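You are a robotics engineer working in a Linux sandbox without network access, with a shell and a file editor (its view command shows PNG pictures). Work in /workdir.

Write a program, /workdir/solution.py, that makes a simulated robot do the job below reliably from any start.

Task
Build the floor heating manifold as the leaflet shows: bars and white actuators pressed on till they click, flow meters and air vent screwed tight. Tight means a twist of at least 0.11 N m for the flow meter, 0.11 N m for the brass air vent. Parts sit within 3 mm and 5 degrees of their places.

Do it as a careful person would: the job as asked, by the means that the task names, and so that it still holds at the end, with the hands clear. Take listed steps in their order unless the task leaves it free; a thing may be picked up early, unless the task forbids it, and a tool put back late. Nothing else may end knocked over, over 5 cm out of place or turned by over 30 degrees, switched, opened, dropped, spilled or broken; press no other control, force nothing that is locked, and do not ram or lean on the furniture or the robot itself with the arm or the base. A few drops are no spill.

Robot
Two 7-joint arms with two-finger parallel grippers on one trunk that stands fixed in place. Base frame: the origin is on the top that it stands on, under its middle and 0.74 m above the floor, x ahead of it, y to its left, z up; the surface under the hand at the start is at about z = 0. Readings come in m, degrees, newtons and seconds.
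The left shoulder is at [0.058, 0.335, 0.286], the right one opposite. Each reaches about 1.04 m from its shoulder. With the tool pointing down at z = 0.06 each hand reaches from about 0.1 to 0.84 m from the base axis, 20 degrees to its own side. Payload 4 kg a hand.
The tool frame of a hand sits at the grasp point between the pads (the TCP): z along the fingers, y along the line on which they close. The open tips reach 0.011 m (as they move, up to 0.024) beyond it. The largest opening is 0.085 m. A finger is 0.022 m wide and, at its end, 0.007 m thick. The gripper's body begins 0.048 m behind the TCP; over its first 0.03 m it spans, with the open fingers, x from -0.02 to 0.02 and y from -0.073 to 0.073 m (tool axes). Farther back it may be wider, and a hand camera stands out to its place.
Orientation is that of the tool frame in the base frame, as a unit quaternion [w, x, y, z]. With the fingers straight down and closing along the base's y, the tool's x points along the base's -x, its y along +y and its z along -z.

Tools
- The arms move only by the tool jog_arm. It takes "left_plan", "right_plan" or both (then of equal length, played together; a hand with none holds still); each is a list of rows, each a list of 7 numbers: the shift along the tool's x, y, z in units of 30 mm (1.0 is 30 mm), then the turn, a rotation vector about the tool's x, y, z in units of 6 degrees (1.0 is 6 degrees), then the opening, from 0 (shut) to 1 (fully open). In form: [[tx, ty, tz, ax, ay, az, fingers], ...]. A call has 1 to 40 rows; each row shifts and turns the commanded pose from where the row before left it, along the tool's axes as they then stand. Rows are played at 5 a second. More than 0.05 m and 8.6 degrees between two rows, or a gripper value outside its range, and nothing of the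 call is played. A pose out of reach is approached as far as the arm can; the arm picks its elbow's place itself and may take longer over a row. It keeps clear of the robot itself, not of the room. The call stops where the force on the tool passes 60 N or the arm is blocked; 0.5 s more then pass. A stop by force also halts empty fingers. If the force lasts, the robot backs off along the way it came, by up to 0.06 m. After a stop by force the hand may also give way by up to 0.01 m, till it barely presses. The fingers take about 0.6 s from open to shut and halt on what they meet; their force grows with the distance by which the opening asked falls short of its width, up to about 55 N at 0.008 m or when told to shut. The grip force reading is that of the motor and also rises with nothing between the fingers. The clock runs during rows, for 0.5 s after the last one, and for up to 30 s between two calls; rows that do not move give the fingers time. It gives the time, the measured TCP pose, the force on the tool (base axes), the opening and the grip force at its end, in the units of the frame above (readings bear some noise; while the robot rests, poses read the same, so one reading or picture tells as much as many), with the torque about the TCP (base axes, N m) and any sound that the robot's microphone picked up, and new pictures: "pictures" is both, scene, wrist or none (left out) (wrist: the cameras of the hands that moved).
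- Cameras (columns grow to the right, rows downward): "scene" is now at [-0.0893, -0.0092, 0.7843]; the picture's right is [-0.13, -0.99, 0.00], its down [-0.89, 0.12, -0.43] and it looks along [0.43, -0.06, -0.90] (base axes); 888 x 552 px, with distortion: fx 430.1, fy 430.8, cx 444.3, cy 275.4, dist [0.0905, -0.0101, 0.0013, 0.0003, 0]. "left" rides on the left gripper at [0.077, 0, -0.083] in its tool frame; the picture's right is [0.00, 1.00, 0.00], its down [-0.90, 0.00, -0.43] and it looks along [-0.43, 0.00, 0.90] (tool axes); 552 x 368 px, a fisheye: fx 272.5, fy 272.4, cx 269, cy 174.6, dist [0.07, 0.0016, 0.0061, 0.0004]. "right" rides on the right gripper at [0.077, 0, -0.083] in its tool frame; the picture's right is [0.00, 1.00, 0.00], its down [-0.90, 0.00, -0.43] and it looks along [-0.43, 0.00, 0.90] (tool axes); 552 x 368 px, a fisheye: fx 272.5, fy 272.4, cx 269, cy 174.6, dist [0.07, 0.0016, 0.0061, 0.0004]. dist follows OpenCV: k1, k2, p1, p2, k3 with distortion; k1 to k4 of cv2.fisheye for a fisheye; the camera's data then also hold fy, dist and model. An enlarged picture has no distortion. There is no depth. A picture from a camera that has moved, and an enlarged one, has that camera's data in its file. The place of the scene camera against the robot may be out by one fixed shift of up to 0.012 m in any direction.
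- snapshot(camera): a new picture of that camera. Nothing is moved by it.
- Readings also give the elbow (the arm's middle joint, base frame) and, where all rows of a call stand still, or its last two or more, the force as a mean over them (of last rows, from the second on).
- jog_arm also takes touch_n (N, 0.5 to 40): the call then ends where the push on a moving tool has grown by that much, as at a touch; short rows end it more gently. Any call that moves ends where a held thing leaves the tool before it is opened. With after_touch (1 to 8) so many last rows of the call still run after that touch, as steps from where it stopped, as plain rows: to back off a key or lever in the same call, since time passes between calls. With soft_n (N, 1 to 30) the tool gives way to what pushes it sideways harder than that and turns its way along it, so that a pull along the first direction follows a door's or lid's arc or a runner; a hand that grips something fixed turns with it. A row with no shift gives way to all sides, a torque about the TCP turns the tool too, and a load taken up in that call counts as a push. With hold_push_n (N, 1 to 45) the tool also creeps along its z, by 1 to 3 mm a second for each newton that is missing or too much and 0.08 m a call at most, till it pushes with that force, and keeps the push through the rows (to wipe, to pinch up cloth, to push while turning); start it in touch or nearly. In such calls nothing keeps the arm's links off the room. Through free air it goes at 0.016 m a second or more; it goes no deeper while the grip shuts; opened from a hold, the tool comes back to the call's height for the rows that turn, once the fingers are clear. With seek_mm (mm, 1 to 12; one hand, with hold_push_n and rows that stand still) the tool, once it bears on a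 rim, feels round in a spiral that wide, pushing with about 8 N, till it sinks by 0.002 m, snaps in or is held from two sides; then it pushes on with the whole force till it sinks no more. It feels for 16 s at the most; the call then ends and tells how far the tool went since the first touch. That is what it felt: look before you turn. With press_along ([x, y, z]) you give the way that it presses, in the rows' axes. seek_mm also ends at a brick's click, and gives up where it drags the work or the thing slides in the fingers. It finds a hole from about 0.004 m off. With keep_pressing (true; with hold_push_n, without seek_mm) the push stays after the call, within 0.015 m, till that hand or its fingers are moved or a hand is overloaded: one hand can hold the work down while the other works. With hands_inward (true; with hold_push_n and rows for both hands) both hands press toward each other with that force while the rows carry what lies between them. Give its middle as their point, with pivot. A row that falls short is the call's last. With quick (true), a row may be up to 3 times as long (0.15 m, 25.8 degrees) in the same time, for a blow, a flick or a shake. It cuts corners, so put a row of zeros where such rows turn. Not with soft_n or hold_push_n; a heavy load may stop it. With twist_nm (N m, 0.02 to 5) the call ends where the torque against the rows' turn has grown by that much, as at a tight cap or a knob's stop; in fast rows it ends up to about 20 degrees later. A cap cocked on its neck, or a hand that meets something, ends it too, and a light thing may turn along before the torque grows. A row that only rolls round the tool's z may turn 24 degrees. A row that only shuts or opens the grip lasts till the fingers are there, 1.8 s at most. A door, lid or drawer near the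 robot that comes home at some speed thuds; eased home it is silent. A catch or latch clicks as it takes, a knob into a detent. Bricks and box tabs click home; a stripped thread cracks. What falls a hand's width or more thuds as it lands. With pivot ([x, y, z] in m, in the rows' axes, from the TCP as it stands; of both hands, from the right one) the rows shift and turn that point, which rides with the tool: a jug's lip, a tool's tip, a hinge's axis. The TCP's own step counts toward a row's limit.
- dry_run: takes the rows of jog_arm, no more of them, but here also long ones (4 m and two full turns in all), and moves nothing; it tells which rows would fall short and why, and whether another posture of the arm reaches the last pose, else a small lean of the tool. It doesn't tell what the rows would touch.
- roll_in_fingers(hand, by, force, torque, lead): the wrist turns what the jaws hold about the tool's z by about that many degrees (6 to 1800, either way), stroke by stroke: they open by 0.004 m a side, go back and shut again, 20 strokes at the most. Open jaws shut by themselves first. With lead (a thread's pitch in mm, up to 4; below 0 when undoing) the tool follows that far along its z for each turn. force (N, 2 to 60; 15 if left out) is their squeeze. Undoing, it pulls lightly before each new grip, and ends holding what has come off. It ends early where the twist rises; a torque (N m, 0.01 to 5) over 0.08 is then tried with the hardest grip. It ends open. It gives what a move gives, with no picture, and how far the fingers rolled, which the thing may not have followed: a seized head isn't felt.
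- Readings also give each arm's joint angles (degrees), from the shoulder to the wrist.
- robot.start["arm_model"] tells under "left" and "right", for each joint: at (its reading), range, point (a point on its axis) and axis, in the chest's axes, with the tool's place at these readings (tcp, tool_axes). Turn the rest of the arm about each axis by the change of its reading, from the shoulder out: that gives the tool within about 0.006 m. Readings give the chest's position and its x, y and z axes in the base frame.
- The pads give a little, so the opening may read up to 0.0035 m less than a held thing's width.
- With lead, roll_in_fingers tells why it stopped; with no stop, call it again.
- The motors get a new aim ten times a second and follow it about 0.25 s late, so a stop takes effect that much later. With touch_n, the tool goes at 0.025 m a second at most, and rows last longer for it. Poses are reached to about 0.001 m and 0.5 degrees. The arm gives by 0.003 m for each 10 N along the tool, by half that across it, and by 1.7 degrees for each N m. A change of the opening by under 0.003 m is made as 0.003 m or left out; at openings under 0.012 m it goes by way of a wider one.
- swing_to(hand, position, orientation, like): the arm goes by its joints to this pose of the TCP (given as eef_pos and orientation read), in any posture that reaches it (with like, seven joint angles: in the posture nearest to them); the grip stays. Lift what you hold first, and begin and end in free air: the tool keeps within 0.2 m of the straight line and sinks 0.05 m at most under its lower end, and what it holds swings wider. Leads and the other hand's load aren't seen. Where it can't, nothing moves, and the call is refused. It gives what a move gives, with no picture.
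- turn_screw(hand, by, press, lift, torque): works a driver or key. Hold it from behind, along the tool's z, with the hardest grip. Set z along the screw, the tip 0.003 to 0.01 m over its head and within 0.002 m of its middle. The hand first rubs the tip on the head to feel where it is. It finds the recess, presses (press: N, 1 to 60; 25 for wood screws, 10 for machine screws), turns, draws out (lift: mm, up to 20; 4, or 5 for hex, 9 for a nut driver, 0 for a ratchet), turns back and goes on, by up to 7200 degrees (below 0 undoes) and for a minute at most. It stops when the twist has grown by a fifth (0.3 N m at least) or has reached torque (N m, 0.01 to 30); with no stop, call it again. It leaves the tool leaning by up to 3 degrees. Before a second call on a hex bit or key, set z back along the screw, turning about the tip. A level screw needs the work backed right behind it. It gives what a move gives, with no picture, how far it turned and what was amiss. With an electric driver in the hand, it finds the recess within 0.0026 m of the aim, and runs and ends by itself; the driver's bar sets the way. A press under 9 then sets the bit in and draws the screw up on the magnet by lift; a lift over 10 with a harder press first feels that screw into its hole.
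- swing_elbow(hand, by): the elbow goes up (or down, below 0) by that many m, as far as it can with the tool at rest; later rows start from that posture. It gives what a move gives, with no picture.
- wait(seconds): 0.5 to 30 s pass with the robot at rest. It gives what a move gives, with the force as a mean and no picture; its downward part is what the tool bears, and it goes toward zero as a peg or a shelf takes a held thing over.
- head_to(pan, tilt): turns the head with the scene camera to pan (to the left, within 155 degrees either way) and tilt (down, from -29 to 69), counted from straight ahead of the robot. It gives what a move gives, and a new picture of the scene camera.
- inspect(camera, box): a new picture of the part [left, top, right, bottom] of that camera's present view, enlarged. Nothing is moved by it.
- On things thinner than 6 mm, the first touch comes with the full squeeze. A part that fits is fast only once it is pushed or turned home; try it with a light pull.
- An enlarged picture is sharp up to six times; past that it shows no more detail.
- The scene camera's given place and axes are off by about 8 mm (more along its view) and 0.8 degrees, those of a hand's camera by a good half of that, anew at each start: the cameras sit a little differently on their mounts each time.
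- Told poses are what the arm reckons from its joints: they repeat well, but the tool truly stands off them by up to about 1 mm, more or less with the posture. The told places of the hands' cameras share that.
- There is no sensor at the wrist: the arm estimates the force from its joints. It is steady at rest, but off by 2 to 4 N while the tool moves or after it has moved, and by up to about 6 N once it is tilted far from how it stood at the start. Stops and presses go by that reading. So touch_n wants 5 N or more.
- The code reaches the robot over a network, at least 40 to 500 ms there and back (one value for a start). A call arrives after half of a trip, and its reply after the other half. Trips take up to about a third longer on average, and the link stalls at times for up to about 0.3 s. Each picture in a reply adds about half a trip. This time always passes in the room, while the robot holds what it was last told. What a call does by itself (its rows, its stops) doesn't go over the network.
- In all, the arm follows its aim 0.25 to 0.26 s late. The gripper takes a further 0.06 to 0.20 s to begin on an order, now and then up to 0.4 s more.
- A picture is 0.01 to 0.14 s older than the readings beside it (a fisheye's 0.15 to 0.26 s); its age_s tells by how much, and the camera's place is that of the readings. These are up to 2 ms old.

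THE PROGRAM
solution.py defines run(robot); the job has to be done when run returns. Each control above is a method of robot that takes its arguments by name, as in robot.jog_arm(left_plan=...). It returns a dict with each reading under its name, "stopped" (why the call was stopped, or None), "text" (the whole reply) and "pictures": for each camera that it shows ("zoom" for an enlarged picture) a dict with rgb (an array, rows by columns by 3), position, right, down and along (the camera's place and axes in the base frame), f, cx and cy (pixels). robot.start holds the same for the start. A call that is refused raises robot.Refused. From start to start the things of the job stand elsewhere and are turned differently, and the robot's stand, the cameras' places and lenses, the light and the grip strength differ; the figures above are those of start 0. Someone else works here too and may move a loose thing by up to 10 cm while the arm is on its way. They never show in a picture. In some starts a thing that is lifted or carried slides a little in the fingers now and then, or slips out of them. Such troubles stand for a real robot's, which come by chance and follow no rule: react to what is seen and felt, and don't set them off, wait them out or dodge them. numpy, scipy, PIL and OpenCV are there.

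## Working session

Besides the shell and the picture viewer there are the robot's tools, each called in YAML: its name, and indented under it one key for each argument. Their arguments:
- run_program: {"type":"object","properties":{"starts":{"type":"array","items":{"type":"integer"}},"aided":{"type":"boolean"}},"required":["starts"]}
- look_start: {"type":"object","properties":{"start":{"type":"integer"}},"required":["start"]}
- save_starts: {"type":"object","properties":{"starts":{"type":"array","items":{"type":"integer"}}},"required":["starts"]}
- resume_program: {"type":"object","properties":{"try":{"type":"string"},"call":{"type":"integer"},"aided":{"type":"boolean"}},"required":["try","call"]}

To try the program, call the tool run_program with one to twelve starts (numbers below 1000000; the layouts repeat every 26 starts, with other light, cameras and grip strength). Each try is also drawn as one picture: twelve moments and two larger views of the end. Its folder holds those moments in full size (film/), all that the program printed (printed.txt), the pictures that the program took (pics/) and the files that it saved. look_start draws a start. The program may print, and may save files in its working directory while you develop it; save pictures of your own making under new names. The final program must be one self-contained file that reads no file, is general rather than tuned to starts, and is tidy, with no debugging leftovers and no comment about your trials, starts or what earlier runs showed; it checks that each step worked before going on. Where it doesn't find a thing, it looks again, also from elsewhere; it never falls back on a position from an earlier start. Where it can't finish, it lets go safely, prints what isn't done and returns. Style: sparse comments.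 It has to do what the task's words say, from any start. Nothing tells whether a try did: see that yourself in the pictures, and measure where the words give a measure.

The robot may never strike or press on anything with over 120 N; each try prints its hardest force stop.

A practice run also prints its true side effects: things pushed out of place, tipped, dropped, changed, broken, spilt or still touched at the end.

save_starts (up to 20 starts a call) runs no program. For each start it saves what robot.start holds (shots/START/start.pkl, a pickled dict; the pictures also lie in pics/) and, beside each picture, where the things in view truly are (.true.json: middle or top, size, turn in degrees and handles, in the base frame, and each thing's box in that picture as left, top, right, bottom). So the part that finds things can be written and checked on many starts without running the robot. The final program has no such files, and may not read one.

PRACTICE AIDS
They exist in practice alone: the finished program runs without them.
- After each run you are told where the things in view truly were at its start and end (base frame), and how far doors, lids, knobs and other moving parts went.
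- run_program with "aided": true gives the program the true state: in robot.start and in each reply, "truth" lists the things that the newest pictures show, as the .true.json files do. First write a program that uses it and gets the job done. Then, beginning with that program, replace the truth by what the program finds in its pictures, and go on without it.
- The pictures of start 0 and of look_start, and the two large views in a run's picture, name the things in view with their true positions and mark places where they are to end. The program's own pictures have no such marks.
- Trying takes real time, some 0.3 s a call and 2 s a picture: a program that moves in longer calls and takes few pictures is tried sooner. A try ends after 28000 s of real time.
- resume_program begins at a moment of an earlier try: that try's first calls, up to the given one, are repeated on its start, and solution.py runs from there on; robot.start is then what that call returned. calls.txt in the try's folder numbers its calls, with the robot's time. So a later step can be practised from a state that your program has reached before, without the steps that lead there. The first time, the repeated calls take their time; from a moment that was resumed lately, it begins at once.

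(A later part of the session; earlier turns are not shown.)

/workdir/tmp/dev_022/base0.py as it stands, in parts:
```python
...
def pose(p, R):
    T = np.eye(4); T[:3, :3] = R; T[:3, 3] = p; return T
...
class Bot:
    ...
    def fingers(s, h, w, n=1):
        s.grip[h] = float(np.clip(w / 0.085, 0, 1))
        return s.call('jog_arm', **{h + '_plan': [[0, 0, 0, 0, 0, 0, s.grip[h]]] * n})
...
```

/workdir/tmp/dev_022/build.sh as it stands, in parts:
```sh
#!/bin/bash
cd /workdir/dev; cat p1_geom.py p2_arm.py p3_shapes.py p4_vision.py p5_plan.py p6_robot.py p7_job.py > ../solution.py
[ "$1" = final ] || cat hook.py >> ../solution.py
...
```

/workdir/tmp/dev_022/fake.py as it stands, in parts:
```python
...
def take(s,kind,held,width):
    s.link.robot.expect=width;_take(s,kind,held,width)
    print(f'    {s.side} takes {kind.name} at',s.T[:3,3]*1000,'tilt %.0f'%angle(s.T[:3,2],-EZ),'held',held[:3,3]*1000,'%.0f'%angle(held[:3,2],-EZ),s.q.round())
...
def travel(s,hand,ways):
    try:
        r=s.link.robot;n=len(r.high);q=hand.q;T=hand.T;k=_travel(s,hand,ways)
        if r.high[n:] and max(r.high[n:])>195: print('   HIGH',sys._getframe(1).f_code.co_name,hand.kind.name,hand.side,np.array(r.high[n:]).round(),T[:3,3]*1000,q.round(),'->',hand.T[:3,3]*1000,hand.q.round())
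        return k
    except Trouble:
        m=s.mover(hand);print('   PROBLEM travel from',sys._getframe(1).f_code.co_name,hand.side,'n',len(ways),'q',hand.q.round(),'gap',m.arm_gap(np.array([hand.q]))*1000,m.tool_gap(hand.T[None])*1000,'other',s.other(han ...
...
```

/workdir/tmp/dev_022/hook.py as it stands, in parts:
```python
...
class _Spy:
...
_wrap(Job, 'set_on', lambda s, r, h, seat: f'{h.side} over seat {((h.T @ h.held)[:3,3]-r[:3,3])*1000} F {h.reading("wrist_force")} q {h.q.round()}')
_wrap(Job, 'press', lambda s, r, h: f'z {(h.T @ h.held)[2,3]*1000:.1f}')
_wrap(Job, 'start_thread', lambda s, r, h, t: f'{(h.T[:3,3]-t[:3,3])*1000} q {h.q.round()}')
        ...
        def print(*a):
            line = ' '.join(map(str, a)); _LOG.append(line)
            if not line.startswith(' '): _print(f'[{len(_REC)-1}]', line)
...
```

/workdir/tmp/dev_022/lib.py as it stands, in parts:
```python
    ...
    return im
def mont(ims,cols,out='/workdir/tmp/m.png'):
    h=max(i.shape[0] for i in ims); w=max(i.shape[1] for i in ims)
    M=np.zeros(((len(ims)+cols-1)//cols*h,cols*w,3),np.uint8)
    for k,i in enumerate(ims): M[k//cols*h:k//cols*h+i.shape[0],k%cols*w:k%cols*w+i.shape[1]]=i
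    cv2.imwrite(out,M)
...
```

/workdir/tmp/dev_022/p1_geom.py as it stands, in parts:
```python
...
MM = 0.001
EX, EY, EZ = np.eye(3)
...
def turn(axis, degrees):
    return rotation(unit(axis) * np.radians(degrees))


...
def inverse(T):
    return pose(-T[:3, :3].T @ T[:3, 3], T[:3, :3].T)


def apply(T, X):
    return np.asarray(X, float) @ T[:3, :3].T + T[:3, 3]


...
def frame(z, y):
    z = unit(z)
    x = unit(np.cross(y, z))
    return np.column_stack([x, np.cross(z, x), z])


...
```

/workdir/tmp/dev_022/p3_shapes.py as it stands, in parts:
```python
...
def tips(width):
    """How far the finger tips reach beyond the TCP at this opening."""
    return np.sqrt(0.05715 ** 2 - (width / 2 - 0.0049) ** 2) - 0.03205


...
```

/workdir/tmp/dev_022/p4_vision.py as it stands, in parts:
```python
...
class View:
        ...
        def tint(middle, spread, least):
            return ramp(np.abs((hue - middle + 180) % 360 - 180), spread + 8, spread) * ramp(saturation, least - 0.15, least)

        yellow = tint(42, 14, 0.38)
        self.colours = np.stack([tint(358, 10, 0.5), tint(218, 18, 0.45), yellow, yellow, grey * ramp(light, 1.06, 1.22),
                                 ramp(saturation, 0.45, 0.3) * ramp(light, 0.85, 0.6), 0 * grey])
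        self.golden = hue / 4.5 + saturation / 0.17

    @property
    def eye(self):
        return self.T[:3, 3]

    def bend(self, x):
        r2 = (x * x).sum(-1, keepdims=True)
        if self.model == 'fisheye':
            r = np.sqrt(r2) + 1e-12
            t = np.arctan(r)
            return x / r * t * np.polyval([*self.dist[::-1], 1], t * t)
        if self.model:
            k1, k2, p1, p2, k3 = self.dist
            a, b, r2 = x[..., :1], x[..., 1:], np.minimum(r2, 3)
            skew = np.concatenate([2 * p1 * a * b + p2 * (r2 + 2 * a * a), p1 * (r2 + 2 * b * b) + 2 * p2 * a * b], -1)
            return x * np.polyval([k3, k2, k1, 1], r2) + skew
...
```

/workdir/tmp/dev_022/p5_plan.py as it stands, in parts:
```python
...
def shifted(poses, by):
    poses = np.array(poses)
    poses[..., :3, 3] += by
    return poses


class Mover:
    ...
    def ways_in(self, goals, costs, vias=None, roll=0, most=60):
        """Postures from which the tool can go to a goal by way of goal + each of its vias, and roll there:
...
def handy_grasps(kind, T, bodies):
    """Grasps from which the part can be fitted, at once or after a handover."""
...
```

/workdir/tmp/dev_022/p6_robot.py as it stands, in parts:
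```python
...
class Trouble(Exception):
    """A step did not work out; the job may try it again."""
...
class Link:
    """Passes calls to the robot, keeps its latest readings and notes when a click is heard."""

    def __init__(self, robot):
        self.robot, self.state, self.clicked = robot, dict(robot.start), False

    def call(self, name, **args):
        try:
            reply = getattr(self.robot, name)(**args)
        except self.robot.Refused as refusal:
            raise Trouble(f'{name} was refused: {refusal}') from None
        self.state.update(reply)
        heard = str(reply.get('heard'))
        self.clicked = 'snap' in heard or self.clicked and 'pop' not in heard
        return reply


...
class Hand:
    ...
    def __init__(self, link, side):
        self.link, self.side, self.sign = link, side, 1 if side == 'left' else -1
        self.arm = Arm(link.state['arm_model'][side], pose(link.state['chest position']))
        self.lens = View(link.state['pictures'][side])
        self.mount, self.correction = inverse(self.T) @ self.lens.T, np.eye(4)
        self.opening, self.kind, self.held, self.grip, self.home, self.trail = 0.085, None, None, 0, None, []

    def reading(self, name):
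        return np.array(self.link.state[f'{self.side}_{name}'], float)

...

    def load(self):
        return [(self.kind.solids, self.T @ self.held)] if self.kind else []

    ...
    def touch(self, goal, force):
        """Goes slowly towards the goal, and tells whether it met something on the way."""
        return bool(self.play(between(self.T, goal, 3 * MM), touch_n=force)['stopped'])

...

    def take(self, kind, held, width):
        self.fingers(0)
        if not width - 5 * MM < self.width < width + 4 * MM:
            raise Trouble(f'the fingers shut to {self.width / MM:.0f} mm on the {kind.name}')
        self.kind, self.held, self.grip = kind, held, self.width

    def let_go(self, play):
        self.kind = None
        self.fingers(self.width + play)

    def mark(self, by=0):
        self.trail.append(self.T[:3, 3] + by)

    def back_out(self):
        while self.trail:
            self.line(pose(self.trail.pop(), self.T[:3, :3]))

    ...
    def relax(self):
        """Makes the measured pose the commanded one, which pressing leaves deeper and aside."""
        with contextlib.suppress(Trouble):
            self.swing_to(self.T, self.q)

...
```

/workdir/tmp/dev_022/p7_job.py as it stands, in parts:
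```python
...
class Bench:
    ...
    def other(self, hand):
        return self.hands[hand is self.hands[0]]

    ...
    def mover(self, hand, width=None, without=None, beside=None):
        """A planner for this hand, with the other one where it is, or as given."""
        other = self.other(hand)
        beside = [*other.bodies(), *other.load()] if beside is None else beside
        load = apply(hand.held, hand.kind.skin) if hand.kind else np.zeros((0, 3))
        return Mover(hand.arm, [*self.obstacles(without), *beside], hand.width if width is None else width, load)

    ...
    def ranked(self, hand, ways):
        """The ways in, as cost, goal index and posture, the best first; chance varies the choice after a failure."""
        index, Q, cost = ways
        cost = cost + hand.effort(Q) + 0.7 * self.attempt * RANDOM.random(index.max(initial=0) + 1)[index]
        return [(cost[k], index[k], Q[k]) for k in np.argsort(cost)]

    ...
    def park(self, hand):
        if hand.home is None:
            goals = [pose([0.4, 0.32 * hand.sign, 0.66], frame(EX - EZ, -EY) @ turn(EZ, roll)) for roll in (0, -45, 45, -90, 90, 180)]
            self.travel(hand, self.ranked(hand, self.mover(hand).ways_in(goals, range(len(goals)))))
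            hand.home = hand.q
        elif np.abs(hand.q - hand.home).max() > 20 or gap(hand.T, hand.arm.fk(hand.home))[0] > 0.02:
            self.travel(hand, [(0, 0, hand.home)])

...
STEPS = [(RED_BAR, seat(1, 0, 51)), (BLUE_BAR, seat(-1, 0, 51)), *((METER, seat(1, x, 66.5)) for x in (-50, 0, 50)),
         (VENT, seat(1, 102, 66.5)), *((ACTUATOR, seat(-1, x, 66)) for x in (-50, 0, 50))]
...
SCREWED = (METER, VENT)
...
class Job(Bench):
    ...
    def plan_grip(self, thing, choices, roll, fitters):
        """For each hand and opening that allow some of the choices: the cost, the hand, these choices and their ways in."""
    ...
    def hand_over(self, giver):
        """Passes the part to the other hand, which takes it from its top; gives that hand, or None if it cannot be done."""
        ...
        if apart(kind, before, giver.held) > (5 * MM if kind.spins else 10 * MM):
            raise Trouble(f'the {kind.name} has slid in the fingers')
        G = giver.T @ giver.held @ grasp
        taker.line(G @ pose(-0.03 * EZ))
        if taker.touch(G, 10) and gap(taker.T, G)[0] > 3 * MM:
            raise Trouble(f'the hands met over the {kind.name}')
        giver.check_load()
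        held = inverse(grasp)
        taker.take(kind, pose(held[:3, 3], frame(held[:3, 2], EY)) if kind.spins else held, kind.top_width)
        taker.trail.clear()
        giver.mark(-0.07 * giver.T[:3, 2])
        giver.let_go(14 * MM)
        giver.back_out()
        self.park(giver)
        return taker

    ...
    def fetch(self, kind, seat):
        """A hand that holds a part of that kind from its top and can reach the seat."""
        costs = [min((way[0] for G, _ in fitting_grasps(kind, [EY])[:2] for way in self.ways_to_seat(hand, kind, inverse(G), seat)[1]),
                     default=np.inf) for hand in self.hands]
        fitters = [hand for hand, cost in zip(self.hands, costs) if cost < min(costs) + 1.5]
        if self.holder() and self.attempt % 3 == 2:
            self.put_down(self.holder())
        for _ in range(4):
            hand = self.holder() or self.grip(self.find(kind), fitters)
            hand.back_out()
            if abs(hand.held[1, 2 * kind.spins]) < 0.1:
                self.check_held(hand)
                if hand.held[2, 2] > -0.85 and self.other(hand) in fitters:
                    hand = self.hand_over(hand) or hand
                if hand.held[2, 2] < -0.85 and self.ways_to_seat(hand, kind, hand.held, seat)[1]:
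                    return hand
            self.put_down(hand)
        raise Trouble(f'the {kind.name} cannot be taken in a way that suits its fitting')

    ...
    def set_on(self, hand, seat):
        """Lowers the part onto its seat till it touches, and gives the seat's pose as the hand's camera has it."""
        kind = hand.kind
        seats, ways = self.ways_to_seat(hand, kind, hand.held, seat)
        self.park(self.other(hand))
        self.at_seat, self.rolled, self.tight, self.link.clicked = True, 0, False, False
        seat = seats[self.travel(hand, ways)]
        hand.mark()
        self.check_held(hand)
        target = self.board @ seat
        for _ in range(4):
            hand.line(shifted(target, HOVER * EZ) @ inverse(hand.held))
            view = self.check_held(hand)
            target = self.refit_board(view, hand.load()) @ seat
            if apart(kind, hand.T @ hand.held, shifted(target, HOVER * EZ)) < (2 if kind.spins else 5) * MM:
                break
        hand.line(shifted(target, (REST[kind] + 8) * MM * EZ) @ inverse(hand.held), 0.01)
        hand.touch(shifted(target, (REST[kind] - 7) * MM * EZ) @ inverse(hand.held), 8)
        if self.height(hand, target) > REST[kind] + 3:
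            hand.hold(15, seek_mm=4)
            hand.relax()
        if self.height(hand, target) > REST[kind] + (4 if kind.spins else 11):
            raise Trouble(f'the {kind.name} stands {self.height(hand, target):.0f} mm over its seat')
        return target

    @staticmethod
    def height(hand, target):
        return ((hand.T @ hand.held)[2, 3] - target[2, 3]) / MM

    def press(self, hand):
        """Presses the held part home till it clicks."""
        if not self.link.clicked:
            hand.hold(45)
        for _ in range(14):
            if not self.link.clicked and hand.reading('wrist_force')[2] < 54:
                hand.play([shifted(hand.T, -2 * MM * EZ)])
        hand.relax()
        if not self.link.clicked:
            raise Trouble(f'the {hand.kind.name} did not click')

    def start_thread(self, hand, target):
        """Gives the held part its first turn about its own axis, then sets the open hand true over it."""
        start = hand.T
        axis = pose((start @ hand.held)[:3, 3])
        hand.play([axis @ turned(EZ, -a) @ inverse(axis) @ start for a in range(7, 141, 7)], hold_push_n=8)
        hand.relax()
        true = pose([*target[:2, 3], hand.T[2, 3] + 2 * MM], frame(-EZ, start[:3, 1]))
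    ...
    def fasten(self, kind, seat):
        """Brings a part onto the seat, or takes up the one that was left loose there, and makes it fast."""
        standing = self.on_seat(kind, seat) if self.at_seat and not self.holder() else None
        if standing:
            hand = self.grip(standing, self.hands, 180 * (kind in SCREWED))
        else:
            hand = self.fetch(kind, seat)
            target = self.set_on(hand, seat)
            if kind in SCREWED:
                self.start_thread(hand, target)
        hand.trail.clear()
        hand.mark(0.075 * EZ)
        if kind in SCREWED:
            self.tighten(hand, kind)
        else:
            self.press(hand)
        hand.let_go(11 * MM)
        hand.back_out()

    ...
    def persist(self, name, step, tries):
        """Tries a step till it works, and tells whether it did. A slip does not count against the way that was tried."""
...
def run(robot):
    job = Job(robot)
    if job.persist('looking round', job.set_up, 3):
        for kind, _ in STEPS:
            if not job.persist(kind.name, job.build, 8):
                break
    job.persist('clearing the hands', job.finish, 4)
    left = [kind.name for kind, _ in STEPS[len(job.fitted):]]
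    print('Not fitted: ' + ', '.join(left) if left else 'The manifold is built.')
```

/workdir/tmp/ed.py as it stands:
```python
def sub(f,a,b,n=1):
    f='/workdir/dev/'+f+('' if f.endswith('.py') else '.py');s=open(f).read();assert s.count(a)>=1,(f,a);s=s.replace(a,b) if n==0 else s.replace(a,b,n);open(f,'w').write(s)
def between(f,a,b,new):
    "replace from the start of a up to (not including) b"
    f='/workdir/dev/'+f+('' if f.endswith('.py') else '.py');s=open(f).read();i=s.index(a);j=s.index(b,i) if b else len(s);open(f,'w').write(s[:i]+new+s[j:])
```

```bash
cd /workdir; sed -n 255,425p dev/p7_job.py
```

```text
    def follow_up(self, view, kind):
        """A part of that kind behind one of the stray patches in the view, or None."""
        points = [view.at_height(uv, 0.03) for uv in self.strays(view, kind)]
        for point in sorted(points, key=lambda point: np.linalg.norm(point - self.board[:3, 3]))[:2]:
            if all(np.linalg.norm(point - other) > 0.04 for other in self.examined):
                self.examined.append(point)
                with contextlib.suppress(Trouble):
                    if thing := self.examine(kind, point):
                        return thing
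        return None

    def confirm(self, thing, heading):
        """The part as it is seen from near by, or None if it is not there."""
        self.loose.remove(thing)
        hand = self.go_and_see(thing.middle, 0.2 + thing.kind.size, heading=heading)
        for radius in (0.06, 0.14):
            view = self.observe(self.view(hand, thing.middle, thing.kind.size + radius))
            near = {np.linalg.norm(each.middle - thing.middle): each for each in self.loose if each.kind is thing.kind and each.close}
            if near and min(near) < radius + 0.04:
                return near[min(near)]
        return self.follow_up(view, thing.kind)

    def find(self, kind):
        """A loose part of that kind, freshly seen from near by. It looks from ever more places till there is one."""
        view, self.examined = None, []
        if self.lost is not None:
            known, place, self.lost = [thing.middle for thing in self.loose], self.lost * [1, 1, 0], None
            view = self.look_over(place, 0.33)
            new = [thing for thing in self.loose if thing.kind is kind and all(np.linalg.norm(thing.middle - point) > 0.02 for point in known)]
            for thing in new:
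                thing.score += 1
            if not new and (thing := self.follow_up(view, kind)):
                return thing
        places = [np.array([x, self.middle + y, 0]) for x, y in LOOKOUTS]
        for place in [None, *places, None, None]:
            for heading in (None, *RANDOM.uniform(0, 360, 3)):
                if things := [thing for thing in self.loose if thing.kind is kind]:
                    thing = max(things, key=lambda thing: thing.score + 0.15 * thing.close + 0.2 * self.attempt * RANDOM.random())
                    if thing := self.confirm(thing, heading):
                        return thing
            if view and (thing := self.follow_up(view, kind)):
                return thing
            view = self.look_over(place)
        raise Trouble(f'no {kind.name} is to be found')


# ---------------------------------------------------------------- the job

def seat(row, along, height):
    return pose([row * 0.047, -along * MM, height * MM], turn(EZ, -90))


STEPS = [(RED_BAR, seat(1, 0, 51)), (BLUE_BAR, seat(-1, 0, 51)), *((METER, seat(1, x, 66.5)) for x in (-50, 0, 50)),
         (VENT, seat(1, 102, 66.5)), *((ACTUATOR, seat(-1, x, 66)) for x in (-50, 0, 50))]
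LEAST = {BOARD: 0.33, LEAFLET: 0.3, RED_BAR: 0.45, BLUE_BAR: 0.45, METER: 0.42, VENT: 0.45, ACTUATOR: 0.25}
SCREWED = (METER, VENT)
HOVER = 0.035
REST = {RED_BAR: 1.5, BLUE_BAR: 1.5, METER: 7.5, VENT: 7.5, ACTUATOR: 2}


def from_above(goals):
    """The vias of a way in that comes along the fingers and ends as steeply as it can with the part between them."""
    ups = [unit(EZ - G[2, 1] * G[:3, 1]) for G in goals]
    return np.array([[0.035 * up - 0.075 * G[:3, 2], 0.03 * up] for G, up in zip(goals, ups)])


class Job(Bench):
    """Of the part of the present step: whether it has been at its seat, how far it was rolled there, and whether it came tight."""

    at_seat, rolled, tight = False, 0, False

    def holder(self):
        return next((hand for hand in self.hands if hand.kind), None)

    def check_held(self, hand, more=()):
        """Measures where the part sits in the fingers, with the hand's own camera and any further views."""
        kind, tool = hand.kind, hand.T
        T, axes = tool @ hand.held, tool[:3, :3]
        views = [self.view(hand, apply(T, kind.middle), kind.size + 0.045), *more]
        pivot, down = tool @ pose(EZ * (tips(hand.width) - 0.012)), unit(axes[2, 1] * axes[:, 1] - EZ)
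        tilts = range(-64, 65, 4) if more else range(-16, 17, 4)
        slid = [pivot @ turned(EY, tilt) @ inverse(pivot) @ shifted(T, by * MM * down) for tilt in tilts for by in (0, 6)]
        starts = [T]
        for view in views:
            offsets = grid(7.5, 1.5, unit(np.cross(axes[:, 1], pivot[:3, 3] - view.eye)), axes[:, 1] / 6)
            starts += [start for _, start in search([view], kind, slid, offsets, 1.5 * MM, view.robot, best=1)]
        kept = fit(views, kind, T, [1.2, 0.6, 1.2, 0.4, 1.5, 0.4], [2.5, 1.5, 1, 0.8], axes=axes)

        def merit(found):
            # Seen from its end, a part has few edges to bear it out.
            edges = [sum(len(outline(kind.solids, each, view.eye, kind.step)[0]) for view in views) for each in (found, T)]
            score = np.mean([rate(view, kind, found)[0] for view in views]) * min(1, edges[0] / edges[1]) ** 0.7
            return score - 0.25 * min(apart(kind, found, T) / kind.size, 0.5) + 0.03 * (found is kept)

        T = max([kept, *(fit(views, kind, start, [4, 0.7, 4, 0.5, 4, 0.5], [4, 3, 2, 1.2, 0.8], axes=axes) for start in starts)], key=merit)
        if merit(T) < 0.15:
            raise Trouble(f'the {kind.name} cannot be made out in the fingers')
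        hand.held = inverse(tool) @ T
        return views[0]

    def approach(self, hand, thing, grasp, vias):
        """Goes in by the vias, following the part with the camera."""
        for via in vias:
            hand.line(shifted(thing.T @ grasp, via))
            hand.mark()
            view = self.view(hand, thing.middle, thing.kind.size + 0.03)
            if rate(view, thing.kind, thing.T, self.manifold())[1] < 0.2:
                continue
            T = fit([view], thing.kind, thing.T, [3, 3, 0, 0, 0, 3], [5, 3, 2, 1.2], self.manifold())
            if rate(view, thing.kind, T, self.manifold())[0] < 0.7 * LEAST[thing.kind] or apart(thing.kind, T, thing.T) > 8 * MM:
                thing.close = False
                raise Trouble(f'the {thing.kind.name} is not where it was')
            thing.T = T

    def plan_grip(self, thing, choices, roll, fitters):
        """For each hand and opening that allow some of the choices: the cost, the hand, these choices and their ways in."""
        plans = []
        for hand, opening in itertools.product(self.hands, {choice[2] for choice in choices}):
            some = [choice for choice in choices if choice[2] == opening]
            goals, costs = [choice[0] for choice in some], [choice[3] for choice in some]
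            mover = self.mover(hand, opening, thing, self.aside(hand))
            if ways := self.ranked(hand, mover.ways_in(goals, costs, from_above(goals), roll)):
                detour = 0 if (hand if thing.upright else self.other(hand)) in fitters else 5
                plans.append((ways[0][0] + np.linalg.norm(hand.arm.shoulder - thing.middle) + detour, hand, some, ways))
        return plans

    def shove(self, thing, bodies):
        """Slides the part to a roomier place with shut fingers, if there is a way."""
        choices = pushes(thing.kind, thing.T, bodies)
        goals, costs = [shifted(G, shift) for G, shift, _ in choices], [cost for _, _, cost in choices]
        vias = np.array([[-shift - 0.11 * G[:3, 2], -shift, -shift * 2 / 3, -shift / 3] for G, shift, _ in choices]).reshape(-1, 4, 3)
        for hand in sorted(self.hands, key=lambda hand: np.linalg.norm(hand.arm.shoulder - thing.middle)):
            ways = self.ranked(hand, self.mover(hand, 0, thing, self.aside(hand)).ways_in(goals, costs, vias))
            if self.mover(hand, 0, beside=self.aside(hand)).first_route(hand.q, ways):
                self.park(self.other(hand))
                hand.fingers(0)
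                G, shift, _ = choices[self.travel(hand, ways)]
                for goal in (G, shifted(G, shift)):
                    hand.mark()
                    if hand.touch(goal, 14):
                        break
                thing.T, thing.close = shifted(thing.T, (hand.T - G)[:3, 3] * [1, 1, 0]), False
                return hand.back_out()

    def grip(self, thing, fitters, roll=0):
        """Shuts a hand on the part where it lies, if possible so that it gets to one of the fitters, and gives that hand."""
        kind, bodies = thing.kind, [*self.obstacles(thing), *(foot_body(hand.arm) for hand in self.hands)]
        plans = self.plan_grip(thing, handy_grasps(kind, thing.T, bodies), roll, fitters)
        if all(plan[0] > 6 for plan in plans):
            plans += self.plan_grip(thing, spare_grasps(kind, thing.T, bodies), roll, self.hands)
        if self.attempt % 3 == 2 and thing in self.loose:
            plans = [plan for plan in plans if plan[0] < 11]
        for _, hand, some, ways in sorted(plans, key=lambda plan: plan[0]):
            if self.mover(hand, some[0][2], beside=self.aside(hand)).first_route(hand.q, ways):
                break
        else:
            if thing in self.loose:
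                self.shove(thing, bodies)
            raise Trouble(f'there was no way to grip the {kind.name}')
        self.park(self.other(hand))
        hand.fingers(some[0][2])
        G, width, _, _ = some[self.travel(hand, ways)]
        grasp = inverse(thing.T) @ G
        self.approach(hand, thing, grasp, from_above([G])[0])
        G = thing.T @ grasp
        if hand.touch(G, 10) and gap(hand.T, G)[0] > 3 * MM:
            raise Trouble(f'the fingers met something over the {kind.name}')
        hand.take(kind, inverse(grasp), width)
        self.loose = [each for each in self.loose if each is not thing]
        places = np.linspace(hand.trail[-1], hand.trail[0], 9)
```

```bash
cd /workdir; cat dev/p5_plan.py
```

```text
# ---------------------------------------------------------------- planning

TABLE = [Box(NONE, (-1500, 1500), (-1500, 1500), (-100, 0))], np.eye(4)
CLUTTER = TABLE[0], pose(0.045 * EZ)
LEAFLET_HULL = [Box(NONE, (-6, 30), (-216, 216), (0, 303), LEAN), Box(NONE, (60, 200), (-216, 216), (0, 110)),
                Box(NONE, (115, 175), (-216, 216), (0, 240))]
LINK, SHARE, GIRTH = np.array([(1, u, 60 + 10 * (u > 0.9)) for u in np.linspace(0.15, 1, 9)]
                              + [(2, u, 52 + 6 * (u > 0.9)) for u in np.linspace(0.15, 1, 8)]
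                              + [(3, u, 44) for u in (0.35, 0.7, 1)]).T
LINK = LINK.astype(int)
TRANSIT, TIGHT, LOWEST_ELBOW = 15 * MM, 1.5 * MM, 0.45


def carried(poses, points):
    return points @ poses[:, :3, :3].transpose(0, 2, 1) + poses[:, None, :3, 3]


def clearance(points, radii, bodies, cap=0.03):
    """For each set of spheres, its least distance from the bodies, up to cap."""
    flat, radii = points.reshape(-1, 3), np.broadcast_to(radii, points.shape[:2]).ravel()
    least, slack = np.full(len(flat), cap), cap + radii.max(initial=0)
    for solids, T in bodies:
        centres, sizes = apply(T, [s.T[:3, 3] for s in solids]), np.array([[s.size] for s in solids]) + slack
        near = np.arange(len(flat))
        for k, (lo, hi) in enumerate(zip((centres - sizes).min(0), (centres + sizes).max(0))):
            near = near[(flat[near, k] > lo) & (flat[near, k] < hi)]
        X = flat[near]
        for solid, centre, size in zip(solids, centres, sizes) if len(near) else ():
            close = ((X - centre) ** 2 @ np.ones(3)) < size ** 2
            if close.any():
                k = near[close]
                least[k] = np.minimum(least[k], solid.distance(apply(inverse(T @ solid.T), X[close])) - radii[k])
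    return least.reshape(points.shape[:2]).min(1, initial=cap)


def from_segment(points, a, b):
    d = (b - a)[:, None]
    u = np.clip(((points - a[:, None]) * d).sum(2) / (d * d).sum(2), 0, 1)
    return np.linalg.norm(points - a[:, None] - u[..., None] * d, axis=2)


@functools.lru_cache(None)
def hand_points(width_mm):
    solids = hand_solids(width_mm)
    bulk, fingers = skin(solids[:6], 19 * MM), skin(solids[6:], 11.5 * MM)
    return np.vstack([bulk, fingers]), np.repeat([4 * MM, 0], [len(bulk), len(fingers)])


def hand_body(T, width):
    return hand_solids(round(width / MM)), T


def foot_body(arm):
    return [Round(ROBOT, 46.5, (0, 170), arm.shoulder * [1, 1, 0] / MM)], np.eye(4)


def arm_body(arm, q):
    J = arm.joints(np.array([q]))[0][0]
    return [*foot_body(arm)[0], *map(limb, [J[0] + 0.2 * EZ, *J[1:]], J[1:], (52, 62, 54, 45))], np.eye(4)


def hand_gap(poses, width, bodies, cap=0.03):
    points, radii = hand_points(round(width / MM))
    return clearance(carried(np.array(poses).reshape(-1, 4, 4), points), radii, bodies, cap)


def shifted(poses, by):
    poses = np.array(poses)
    poses[..., :3, 3] += by
    return poses


class Mover:
    """Finds postures and routes for one arm among obstacles; load holds points of the carried thing in the tool's frame."""

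    def __init__(self, arm, bodies, width, load=np.zeros((0, 3))):
        self.arm, self.bodies, self.width, self.load = arm, list(bodies), width, load

    def tool_gap(self, poses):
        """The gap round the hand and its load on a journey, which keeps above whatever may lie on the table."""
        bodies = [*self.bodies, CLUTTER]
        gaps = hand_gap(poses, self.width, bodies)
        return np.minimum(gaps, clearance(carried(poses, self.load), 0, bodies)) if len(self.load) else gaps

    def arm_gap(self, Q):
        J, T = self.arm.joints(Q)
        spheres = J[:, LINK] + SHARE[:, None] * (J[:, LINK + 1] - J[:, LINK])
        tool = carried(T, np.vstack([hand_points(round(self.width / MM))[0][::7], self.load[::5]]))
        own = [from_segment(tool, J[:, 0], J[:, 1]) - 0.055, from_segment(tool, J[:, 1], J[:, 2]) - 0.065,
               from_segment(spheres[:, LINK > 1], J[:, 0], J[:, 1]) - 0.115, J[:, 2, 2:] - LOWEST_ELBOW]
        return np.minimum(clearance(spheres, GIRTH * MM, [*self.bodies, CLUTTER]), np.hstack(own).min(1))

    def gap(self, Q):
        return np.minimum(self.arm_gap(Q), self.tool_gap(self.arm.chain(Q)[2]))

    def follow(self, Q, poses):
        """Where the arm ends when the tool is led through these poses, and whether it gets there freely."""
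        Q, fine = Q.copy(), np.ones(len(Q), bool)
        for goals in poses:
            if fine.any():
                Q[fine], reached = self.arm.track(Q[fine], goals[fine])
                reached &= (self.arm.room(Q[fine], [2, 2, 2, 2, 7, 2, 7]) > 0.5) & (Q[fine, 3] > 22)
                fine[fine] = reached & (self.arm_gap(Q[fine]) > 8 * MM)
        return Q, fine

    def ways_in(self, goals, costs, vias=None, roll=0, most=60):
        """Postures from which the tool can go to a goal by way of goal + each of its vias, and roll there:
        the goal's index, the posture at the first via and its cost."""
        goals, costs = np.array(goals).reshape(-1, 4, 4), np.array(costs, float)
        stations = np.zeros((1, len(goals), 3))
        if vias is not None:
            corners = np.concatenate([np.broadcast_to(vias, (len(goals), *np.shape(vias)[-2:])).transpose(1, 0, 2), stations])
            stations = np.array([a + u * (b - a) for a, b in zip(corners, corners[1:]) for u in (0, 0.4, 0.75)] + [corners[-1]])
        path = np.array([shifted(goals, station) for station in stations])
        fine = self.tool_gap(path[0]) > TRANSIT
        for poses in path[:0:-1]:
            fine[fine] = hand_gap(poses[fine], self.width, [*self.bodies, TABLE]) > TIGHT
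        found = [np.zeros(0, int)], [np.zeros((0, 7))], [np.zeros(0)]
        order = np.flatnonzero(fine)[np.argsort(costs[fine])]
        for batch in np.split(order, range(most, len(order), most)) if len(order) else ():
            index, Q, cost = self.arm.postures(goals[batch])
            index = batch[index]
            start, fine = self.follow(Q, path[::-2, index])
            fine &= self.follow(Q, [goals[index] @ turned(EZ, a) for a in range(30, roll + 1, 30)])[1]
            if fine.any():
                fine[fine] = self.arm_gap(start[fine]) > TRANSIT
            for pile, part in zip(found, (index, start, costs[index] + cost + (np.abs(start - Q).max(1, initial=0) / 50) ** 2)):
                pile.append(part[fine])
            if len(set(np.concatenate(found[0]))) > most / 4:
                break
        return tuple(np.concatenate(pile) for pile in found)

    def clear(self, a, b, least):
        J = self.arm.joints(np.linspace(a, b, 7))[1]
        path = carried(J, np.array([[0.1, 0, -0.1], [0, 0, 0.02], [0, 0, -0.3], *self.load[::40]]))
        n = int(np.linalg.norm(np.diff(path, axis=0), axis=2).sum(0).max() / 0.015) + int(np.abs(b - a).max() / 10) + 2
        Q = np.linspace(a, b, n)
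        return self.gap(Q[::4]).min() > least and self.gap(Q).min() > least

    def margin(self, a, b):
        """The gap to keep between two postures; one that is already close to something may keep that distance."""
        return min(0.8 * TRANSIT, self.gap(np.array([a, b])).min() - 1.5 * MM)

    def level(self, a, b, height, straight):
        """Waypoints from a to b that keep the hand and its load no higher than these ends, or that height, call for."""
        Q = np.linspace(a, b, int(np.abs(b - a).max() / 28) + 2)
        T = self.arm.chain(Q)[2]
        if straight:
            T[:, :3, 3] = np.linspace(T[0, :3, 3], T[-1, :3, 3], len(T))
        low = carried(T, np.vstack([hand_points(round(self.width / MM))[0], self.load]))[..., 2].min(1)
        lift = np.maximum(np.linspace(low[0], low[-1], len(T)), height) - low
        Q, reached = self.arm.track(Q, shifted(T, lift[:, None] * EZ), 12)
        reached[[0, -1]] &= lift[[0, -1]] > 5 * MM
        return [*Q[reached & (self.arm.room(Q) > 2.5)], b]

    def route(self, a, b, height):
        """Free joint-space waypoints from a to b at that height, or None."""
        least = self.margin(a, b)
        for path in (self.level(a, b, height, straight) for straight in (True, False)) if height or len(self.load) else [[b]]:
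            if all(self.clear(p, q, least) for p, q in zip([a, *path], path)):
                return path
        return None

    def detour(self, a, b):
        """Waypoints from a to b by two random trees of paths that grow till they meet, or None."""
        least, trees = self.margin(a, b), ([[a]], [[b]])
        lo, hi = np.maximum(np.minimum(a, b) - 50, self.arm.lo + 5), np.minimum(np.maximum(a, b) + 50, self.arm.hi - 5)

        def nearest(tree, q):
            return min(tree, key=lambda path: np.abs(path[-1] - q) @ [4, 4, 3, 3, 2, 2, 1])

        for k, aim in enumerate(RANDOM.uniform(lo, hi, (400, 7))):
            path = nearest(trees[k % 2], aim)
            q = path[-1] + (aim - path[-1]) * min(1, 35 / np.abs(aim - path[-1]).max())
            if self.clear(path[-1], q, least):
                trees[k % 2].append([*path, q])
                rest = nearest(trees[1 - k % 2], q)
                if self.clear(q, rest[-1], least):
                    return [*path, q, *rest[::-1]][::-1 if k % 2 else 1][1:]
        return None

    def first_route(self, q, ways, chance=0, detours=2):
        """The goal's index and the waypoints for the best of the ranked ways in that a route leads to, or None.
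        A load is carried as low as it can be."""
        tries = itertools.product(ways[:8] + ways[8::max(1, len(ways) // 8)], (0, 0.07, 0.1, 0.145, 0.21, 0.32))
        dread = 20 if len(self.load) else 0.1
        for (_, index, goal), height in sorted(tries, key=lambda pair: pair[0][0] + dread * pair[1] + chance * RANDOM.random()):
            if route := self.route(q, goal, height):
                return index, route
        for _, index, goal in ways[:detours]:
            if route := self.detour(q, goal):
                return index, route
        return None


def fitting_grasps(kind, spins):
    """Tool poses in the part's frame from which it can be pressed or screwed on, with their costs."""
    if kind.spins:
        reach = tips(kind.top_width)
        return [(pose(EZ * (z * MM + reach), frame(-EZ, y)), (z - 28) / 3) for z in (28, 31, 34) for y in spins]
    return [(pose([x * MM, 0, 8 * MM], frame(-EZ, y)), abs(x + 4) / 25)
            for x in (-4, -16, 12, -24, 20, -32, 28) for y in (EY, -EY)]


def round_ways(T, reach, cheap):
    """Directions across the axis of a round part at T, within reach (degrees) of the steepest if it lies flat, with costs."""
    down, flat = -unit(T[2, :3] * [1, 1, 0] + 1e-6 * EX), np.linalg.norm(T[2, :2])
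    return [(turn(EZ, roll) @ down, (flat * roll / cheap) ** 2) for roll in range(-180, 180, 12) if flat * abs(roll) <= reach]


def side_grasps(kind, T, spots):
    """Tool poses in the frame of a part that lies at T, across its long axis at these spots, with their costs."""
    if kind.spins:
        axis, depths, ways = EZ, ((13, 0), (10, 0.1), (7.5, 0.4), (5, 1.5)), round_ways(T, 37, 20)
    else:
        axis, depths, ways = EX, ((11, 0), (8, 0.5), (5, 1.5)), [(way, 0) for way in (EY, -EY, EZ, -EZ) if T[2, :3] @ way < -0.5]
    grasps = []
    for (way, a), pitch, flip, (b, spot), (depth, c) in itertools.product(ways, range(-45, 46, 15), (1, -1), enumerate(spots), depths):
        z = way * np.cos(np.radians(pitch)) + axis * np.sin(np.radians(pitch))
        G = pose(axis * spot * MM + (depth * MM - tips(kind.width)) * z, frame(z, flip * np.cross(way, axis)))
        end_on = max(0, abs(G[2, :3] @ [-0.6, 0, 0.8]) - 0.7) / 0.2
        grasps.append((G, a + 0.4 * b + c + (pitch / 28) ** 2 + kind.spins * (0.4 * (G[2, 0] > 0) + end_on ** 2)))
    return grasps


def nips(kind, T):
    """Tool poses at all headings in the frame of a round part that lies at T, with their costs, grouped by the width between
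    the fingers. A part that lies slantwise between them may turn as they shut."""
    middle, level, found = apply(T, kind.middle), T[:3, 2] * [1, 1, 0], {}
    points = apply(T, skin(kind.solids, 2 * MM)) - middle
    for heading, pitch, aside in itertools.product(range(0, 360, 10), (0, -6, 6, -13, 13, -22, 22, -33, 33, -45, 45), range(-9, 10, 3)):
        R = frame(-EZ, turn(EZ, heading) @ (level + 0.02 * EY)) @ turn(EY, pitch)
        across = points[np.abs(points @ R[:, 0] - aside * MM) < 11 * MM] @ R[:, 1]
        width, slant = np.ptp(across) // (3 * MM) * 3 * MM, level @ level * np.sin(np.radians(2 * heading)) ** 2
        for depth, cost in ((11, 0), (7.5, 0.3), (4.5, 1)):
            G = pose(middle + R @ [aside * MM, (across.min() + across.max()) / 2, depth * MM - tips(width)], R)
            found.setdefault(width, []).append((inverse(T) @ G, cost + 3 * slant + (pitch / 30) ** 2 + abs(aside) / 6))
    return [(grasps, width) for width, grasps in found.items()]


def roomy_grasps(kind, T, grasps, width, bodies):
    """Those grasps of the part at T that leave the fingers room: tool pose, width, opening and cost."""
    poses, costs, best = T @ np.array([G for G, _ in grasps]), np.array([cost for _, cost in grasps]), {}
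    keep = (poses[:, 2, 2] < -0.55) & (hand_gap(poses, width, [TABLE]) > 2.2 * MM)
    keep[keep] = clearance(carried(poses[keep], hand_points(round(width / MM))[0][::11]), 0, bodies, TIGHT) >= TIGHT
    if not kind.spins:
        keep &= hand_gap(poses, width + 4 * MM, [(kind.solids, T)]) > 1.2 * MM
    poses, costs = poses[keep], costs[keep]
    shut = hand_gap(poses, width, bodies, 7 * MM)
    poses, costs, shut = (values[shut > TIGHT] for values in (poses, costs, shut))
    for play, extra in ((20, 0), (12, 0.3), (7, 1.2)):
        opening = width + play * MM
        gaps = np.minimum(hand_gap(poses, opening, bodies, 7 * MM), shut)
        for G, gap_, cost in zip(poses, gaps, costs + extra + 5 * (1 - gaps / (7 * MM)) ** 2):
            key = tuple(np.round(G[:3, :3], 2).ravel()), 0 if kind.spins else round((inverse(T) @ G)[0, 3], 2)
            if gap_ > TIGHT and cost < best.get(key, [np.inf])[-1]:
                best[key] = G, width, opening, cost
    return sorted(best.values(), key=lambda choice: choice[-1])


def handy_grasps(kind, T, bodies):
    """Grasps from which the part can be fitted, at once or after a handover."""
    if T[2, 2] > 0.75:
        grasps = fitting_grasps(kind, [turn(EZ, a) @ EY for a in range(0, 360, 30)])
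        return roomy_grasps(kind, T, grasps, kind.top_width, bodies)
    found = []
    for G, width, opening, cost in roomy_grasps(kind, T, side_grasps(kind, T, (12, 8) if kind.spins else (-25, 25)), kind.width, bodies)[:36]:
        found += [(G, width, opening, cost + extra) for _, extra in takings(kind, inverse(G) @ T)[:1]]
    return found


def spare_grasps(kind, T, bodies):
    """Grasps that only serve to lay the part in a better place."""
    if kind.spins:
        ways = [*nips(kind, T), (side_grasps(kind, T, (24, 12)), kind.width), (side_grasps(kind, T, [38]), kind.top_width)]
    else:
        ways = [(side_grasps(kind, T, (-25, 25, -70, 75)), kind.width)]
    found = [(*choice, cost + 5) for grasps, width in ways for *choice, cost in roomy_grasps(kind, T, grasps, width, bodies)]
    return sorted(found, key=lambda choice: choice[-1])[:150]


def slides(kind, T, bodies):
    """The best few shifts that bring the part at T freely to a roomier place, with their costs; lengthwise is best."""
    axis, lengths, found = T[:3, 2 * kind.spins], np.arange(0, 0.3, 0.015), []
    for way in (turn(EZ, yaw) @ EX for yaw in range(0, 360, 10)):
        shifts = lengths[:, None] * way
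        gaps = clearance(apply(T, kind.skin) + 4 * MM * EZ + shifts[:, None], 0, bodies)
        middles = apply(T, kind.middle) + shifts
        costs = lengths / 0.1 - clearance(middles[:, None], kind.width / 2, bodies, 0.05) / 0.01
        costs += (np.cross(axis, way)[2] / 0.4) ** 2 + (((middles[:, :2] - [0.28, 0]) / [0.15, 0.45]) ** 2).sum(1)
        costs[(np.minimum.accumulate(gaps) < min(gaps[0], 0) - 2 * MM) | (lengths < 0.04)] = np.inf
        found.append((shifts[costs.argmin()], costs.min()))
    return sorted((item for item in found if item[1] < np.inf), key=lambda item: item[1])[:6]


def pushes(kind, T, bodies):
    """Ways to make these slides with shut fingers: the tool's pose behind the part, its shift from there, and the cost."""
    points, middle, found = apply(T, kind.skin), apply(T, kind.middle), []
    for (shift, cost), (R, lean, _) in itertools.product(slides(kind, T, bodies), tool_leans()):
        way = unit(shift)
        G = pose(middle + way * (((points - middle) @ way).min() - 0.025) - tips(0) * R[:, 2], R)
        G = shifted(G, (points[:, 2].min() - apply(G, hand_points(0)[0])[:, 2].min()) * EZ)
        found += [(shifted(G, z * MM * EZ), shift + 0.02 * way, cost + (lean / 30) ** 2 + z / 10) for z in (4, 15)]
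    starts = np.array([G for G, _, _ in found]).reshape(-1, 4, 4)
    gaps = np.minimum(*(hand_gap(shifted(starts, -back * starts[:, :3, 2]), 0, [(kind.solids, T)]) for back in (0, 0.03)))
    return list(itertools.compress(found, gaps > 4 * MM))


def takings(kind, held):
    """Fitting grasps (in the giver's tool frame) that the other hand can take of a part held at that pose, with costs."""
    across = held[1, :3]
    found = []
    for G, cost in fitting_grasps(kind, [across, -across]):
        B = held @ G
        coming = shifted([B] * 4, -B[:3, 2] * np.array([[0], [0.012], [0.03], [0.06]]))
        leaving = shifted([B] * 4, EZ * np.array([[0], [0.012], [0.03], [0.06]]))
        giver = hand_body(np.eye(4), kind.width)
        room = min(hand_gap(coming, kind.top_width + 16 * MM, [giver]).min(), hand_gap(B, kind.top_width, [giver])[0],
                   hand_gap(leaving, kind.top_width, [hand_body(np.eye(4), kind.width + 14 * MM)]).min())
        if room > 2.5 * MM:
            found.append((B, cost + 3 * (1 - min(room / (8 * MM if kind.spins else 16 * MM), 1)) ** 2))
    return sorted(found, key=lambda item: item[1])


def layings(kind, held, width):
    """Tool poses that lay the held part on the table at the origin, as near to a resting pose as they can, with costs."""
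    found = []
    for tilt in range(-45, 46, 3):
        G = pose(R=frame(-EZ, EY)) @ turned(EY, tilt)
        up = (G @ held)[2, :3]
        off = min(abs(angle(up, EZ) - angle(rest[2, :3], EZ)) if kind.spins else angle(up, rest[2, :3]) for rest in kind.rests)
        part, fingers = apply(G @ held, kind.skin)[:, 2].min(), apply(G, hand_points(round(width / MM))[0])[:, 2].min() - 3 * MM
        place = -apply(G @ held, kind.middle) * [1, 1, 0] - min(part, fingers) * EZ
        found.append((shifted(G, place), off / 6 + (tilt / 35) ** 2 + max(0, part - fingers) / (3 * MM)))
    return sorted(found, key=lambda item: item[1])[:8:3]


def meetings(B, towards, places):
    """Poses of the giver's tool for a handover to a tool at B (in its frame), with costs; towards is the taker's side."""
    own = pose(R=frame(EZ + B[:3, 2], EZ - B[:3, 2]))
    found = []
    for (place, cost), heading, lean in itertools.product(places, (0, -25, 25), (0, -15, 15)):
        R = turn(EZ, heading) @ turn(EX, lean) @ frame(-EZ, towards * EY)
        found.append((pose(place, R) @ inverse(own), cost + (heading / 50) ** 2 + (lean / 30) ** 2))
    return found


def tool_leans():
    """Attitudes of the tool that point down, more or less, with their leans and headings (degrees)."""
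    leans = [(0, 0), *itertools.product((20, 38), range(0, 360, 60))]
    return [(turn(turn(EZ, side) @ EY, lean) @ turn(EZ, heading) @ frame(-EZ, -EY), lean, heading)
            for lean, side in leans for heading in range(0, 360, 45)]


def viewpoints(target, mount, distance):
    """Tool poses that aim the hand's camera at the target, with the lean of its view and its heading (degrees)."""
    return [(pose(target - distance * R[:, 2] - R @ turn(EY, 12) @ mount, R @ turn(EY, 12)), lean, heading)
            for R, lean, heading in tool_leans()]
```

```bash
cd /workdir; cat > tmp/e6.py <<'EOF'
import sys; sys.path.insert(0,'/workdir/tmp')
from ed import *
sub('p6_robot','''    """Passes calls to the robot, keeps its latest readings and notes when a click is heard."""

    def __init__(self, robot):
        self.robot, self.state, self.clicked = robot, dict(robot.start), False
''','''    """Passes calls to the robot, keeps its latest readings, and listens for parts that click home or pop out again."""

    def __init__(self, robot):
        self.robot, self.state, self.clicked, self.clicks = robot, dict(robot.start), False, 0
''')
sub('p6_robot','''        self.clicked = 'snap' in heard or self.clicked and 'pop' not in heard
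''','''        self.clicked = 'snap' in heard or self.clicked and 'pop' not in heard
        self.clicks += ('snap' in heard) - ('pop' in heard)
''')
sub('p6_robot','''        self.opening, self.kind, self.held, self.grip, self.home, self.trail = 0.085, None, None, 0, None, []
''','''        self.kind, self.held, self.grip, self.from_top = None, None, 0, False
        self.opening, self.home, self.trail = 0.085, None, []
''')
sub('p6_robot','''    def load(self):
''','''    @property
    def ready(self):
        """Whether the part is held as it has to be for fitting."""
        return self.from_top and self.held[2, 2] < -0.85

    def load(self):
''')
sub('p6_robot','''    def take(self, kind, held, width):''','''    def take(self, kind, held, width, from_top):''')
sub('p6_robot','''        self.kind, self.held, self.grip = kind, held, self.width
''','''        self.kind, self.held, self.grip, self.from_top = kind, held, self.width, from_top
''')
sub('p7_job','''        plans = self.plan_grip(thing, handy_grasps(kind, thing.T, bodies), roll, fitters)
        if all(plan[0] > 6 for plan in plans):
''','''        handy = handy_grasps(kind, thing.T, bodies)
        plans = self.plan_grip(thing, handy, roll, fitters)
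        if thing in self.loose and all(plan[0] > 6 for plan in plans):
''')
sub('p7_job','''        G, width, _, _ = some[self.travel(hand, ways)]
        grasp = inverse(thing.T) @ G
''','''        G, width, _, _ = some[self.travel(hand, ways)]
        grasp, from_top = inverse(thing.T) @ G, thing.upright and any(G is choice[0] for choice in handy)
''')
sub('p7_job','''        hand.take(kind, inverse(grasp), width)''','''        hand.take(kind, inverse(grasp), width, from_top)''')
sub('p7_job','''if kind.spins else held, kind.top_width)''','''if kind.spins else held, kind.top_width, True)''')
sub('p7_job','''                if hand.held[2, 2] > -0.85 and self.other(hand) in fitters:
                    hand = self.hand_over(hand) or hand
                if hand.held[2, 2] < -0.85 and self.ways_to_seat''','''                if not hand.ready and self.other(hand) in fitters:
                    hand = self.hand_over(hand) or hand
                if hand.ready and self.ways_to_seat''')
sub('p7_job','''        """Presses the held part home till it clicks."""''','''        """Presses down till there is a click, and tells whether there was one."""''')
sub('p7_job','''        hand.relax()
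        if not self.link.clicked:
            raise Trouble(f'the {hand.kind.name} did not click')
''','''        hand.relax()
        return self.link.clicked

    def press_again(self, seat):
        """Presses with shut fingers on whatever stands highest over the seat."""
        points = np.vstack([apply(each, kind.skin) for kind, each in self.fitted])
        top = points[np.linalg.norm(points[:, :2] - seat[:2, 3], axis=1) < 0.02, 2].max()
        goals = [self.board @ pose([*seat[:2, 3], top + tips(0) + 8 * MM], frame(-EZ, turn(EZ, a) @ EY)) for a in range(0, 360, 45)]
        hand = min(self.hands, key=lambda hand: abs(np.linalg.norm((hand.arm.shoulder - goals[0][:3, 3])[:2]) - 0.45))
        self.park(self.other(hand))
        hand.fingers(0)
        G = goals[self.travel(hand, self.ranked(hand, self.mover(hand).ways_in(goals, np.zeros(len(goals)), [0.05 * EZ])))]
        hand.mark()
        hand.touch(shifted(G, -14 * MM * EZ), 8)
        self.link.clicked = False
        self.press(hand)
        hand.back_out()

    def make_good(self):
        """If a part has been heard to pop out since it was pressed on, presses them all home again till it clicks."""
        pressed = [seat for kind, seat in self.fitted if kind not in SCREWED]
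        for seat in pressed:
            if self.link.clicks < len(pressed):
                self.press_again(seat)
        self.link.clicks = len(pressed)
''')
sub('p7_job','''        else:
            self.press(hand)
        hand.let_go(11 * MM)''','''        elif not self.press(hand):
            raise Trouble(f'the {kind.name} did not click')
        hand.let_go(11 * MM)''')
sub('p7_job','''            if not job.persist(kind.name, job.build, 8):
                break
''','''            if not (job.persist(kind.name, job.build, 8) and job.persist('pressing home again', job.make_good, 3)):
                break
''')
sub('p7_job','''    left = [kind.name for kind, _ in STEPS[len(job.fitted):]]
    print('Not fitted: ' + ', '.join(left) if left else 'The manifold is built.')''','''    left = [kind.name for kind, _ in STEPS[len(job.fitted):]]
    if job.link.clicks < sum(kind not in SCREWED for kind, _ in job.fitted):
        left.append('a part that has popped out again')
    print('Not fitted: ' + ', '.join(left) if left else 'The manifold is built.')''')
sub('hook',"lambda s, r, h: f'z {(h.T @ h.held)[2,3]*1000:.1f}')","lambda s, r, h: f'{r} z {(h.T @ h.held if h.kind else h.T)[2,3]*1000:.1f} F {h.reading(\"wrist_force\")}')")
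EOF
python3 tmp/e6.py; grep -h 'heard' runs/022*/log.txt runs/019*/log.txt | sed 's/.*heard/heard/' | sort | uniq -c | sort -rn | head -20; cat dev/stress2.py; grep -n 'take(' dev/*.py | grep -v 'p[67]_' | head
```

```text
     75 heard: snap
     15 heard: thud
      2 heard: thud stopped (left hand): the held thing left the tool; the commanded pose is now the measured one
      1 heard: thud, thud stopped (left hand): the held thing left the tool; the commanded pose is now the measured one
      1 heard: snap fingers rolled: 579.0
      1 heard: pop fingers rolled: 41.0 stopped: it has come off its thread and is still held
      1 heard: pop


# ---- dev: pushes some parts before they are gripped, to exercise shove
_grip, _SHOVED = Job.grip, set()
def _shoving(self, thing, fitters, roll=0):
    if len(self.fitted) not in _SHOVED and thing in self.loose and len(self.fitted) in (1, 2, 5, 6):
        _SHOVED.add(len(self.fitted))
        print('SHOVED ON PURPOSE', thing.kind.name, thing.middle * 1000)
        self.shove(thing, [*self.obstacles(thing), *(foot_body(hand.arm) for hand in self.hands)])
        thing = self.find(thing.kind)
        print('   found again', thing.middle * 1000)
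    return _grip(self, thing, fitters, roll)
Job.grip = _shoving
dev/fake.py:70:def take(s,kind,held,width):
dev/fake.py:71:    s.link.robot.expect=width;_take(s,kind,held,width)
```

```bash
cd /workdir; grep -h 'on_seat' runs/01[689]*/log.txt runs/02*/log.txt | cut -c1-140 | head -40
```

```text
  [221] 503s cpu 0.6 on_seat NONE
  [1101] 3619s cpu 0.8 on_seat NONE
  [345] 1034s cpu 0.6 on_seat NONE
  [679] 1983s cpu 0.8 on_seat NONE
  [745] 2177s cpu 0.8 on_seat NONE
  [813] 2339s cpu 0.9 on_seat NONE
  [221] 614s cpu 0.6 on_seat NONE
  [264] 712s cpu 0.6 on_seat NONE
  [581] 1686s cpu 0.9 on_seat NONE
  [81] 225s cpu 0.9 on_seat NONE
  [128] 443s cpu 0.8 on_seat NONE
  [206] 682s cpu 0.8 on_seat NONE
  [278] 908s cpu 0.8 on_seat NONE
  [357] 1146s cpu 0.8 on_seat NONE
  [438] 1391s cpu 0.8 on_seat NONE
  [525] 1634s cpu 0.9 on_seat NONE
  [599] 1887s cpu 0.8 on_seat NONE
  [113] 296s cpu 0.8 on_seat score 0.67 lift 1.5 err [ 1.5  0.9 -5.5] tilt 0.0/7
  [219] 506s cpu 0.8 on_seat NONE
  [351] 1158s cpu 1.0 on_seat NONE
  [332] 1124s cpu 1.0 on_seat NONE
  [87] 226s cpu 0.8 on_seat NONE
  [198] 491s cpu 0.8 on_seat NONE
  [324] 837s cpu 0.9 on_seat NONE
  [399] 1054s cpu 0.7 on_seat NONE
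  [503] 1356s cpu 0.7 on_seat NONE
  [555] 1480s cpu 0.7 on_seat NONE
  [671] 1818s cpu 0.9 on_seat NONE
  [703] 1896s cpu 0.8 on_seat NONE
  [797] 2081s cpu 1.0 on_seat NONE
  [828] 2171s cpu 0.9 on_seat NONE
  [847] 2208s cpu 0.8 on_seat NONE
  [863] 2230s cpu 0.9 on_seat NONE
  [136] 346s cpu 1.0 on_seat NONE
  [414] 1246s cpu 0.8 on_seat NONE
  [135] 333s cpu 0.9 on_seat NONE
  [242] 591s cpu 0.9 on_seat NONE
  [521] 1522s cpu 0.8 on_seat NONE
  [86] 266s cpu 0.8 on_seat NONE
  [114] 400s cpu 0.8 on_seat NONE
```

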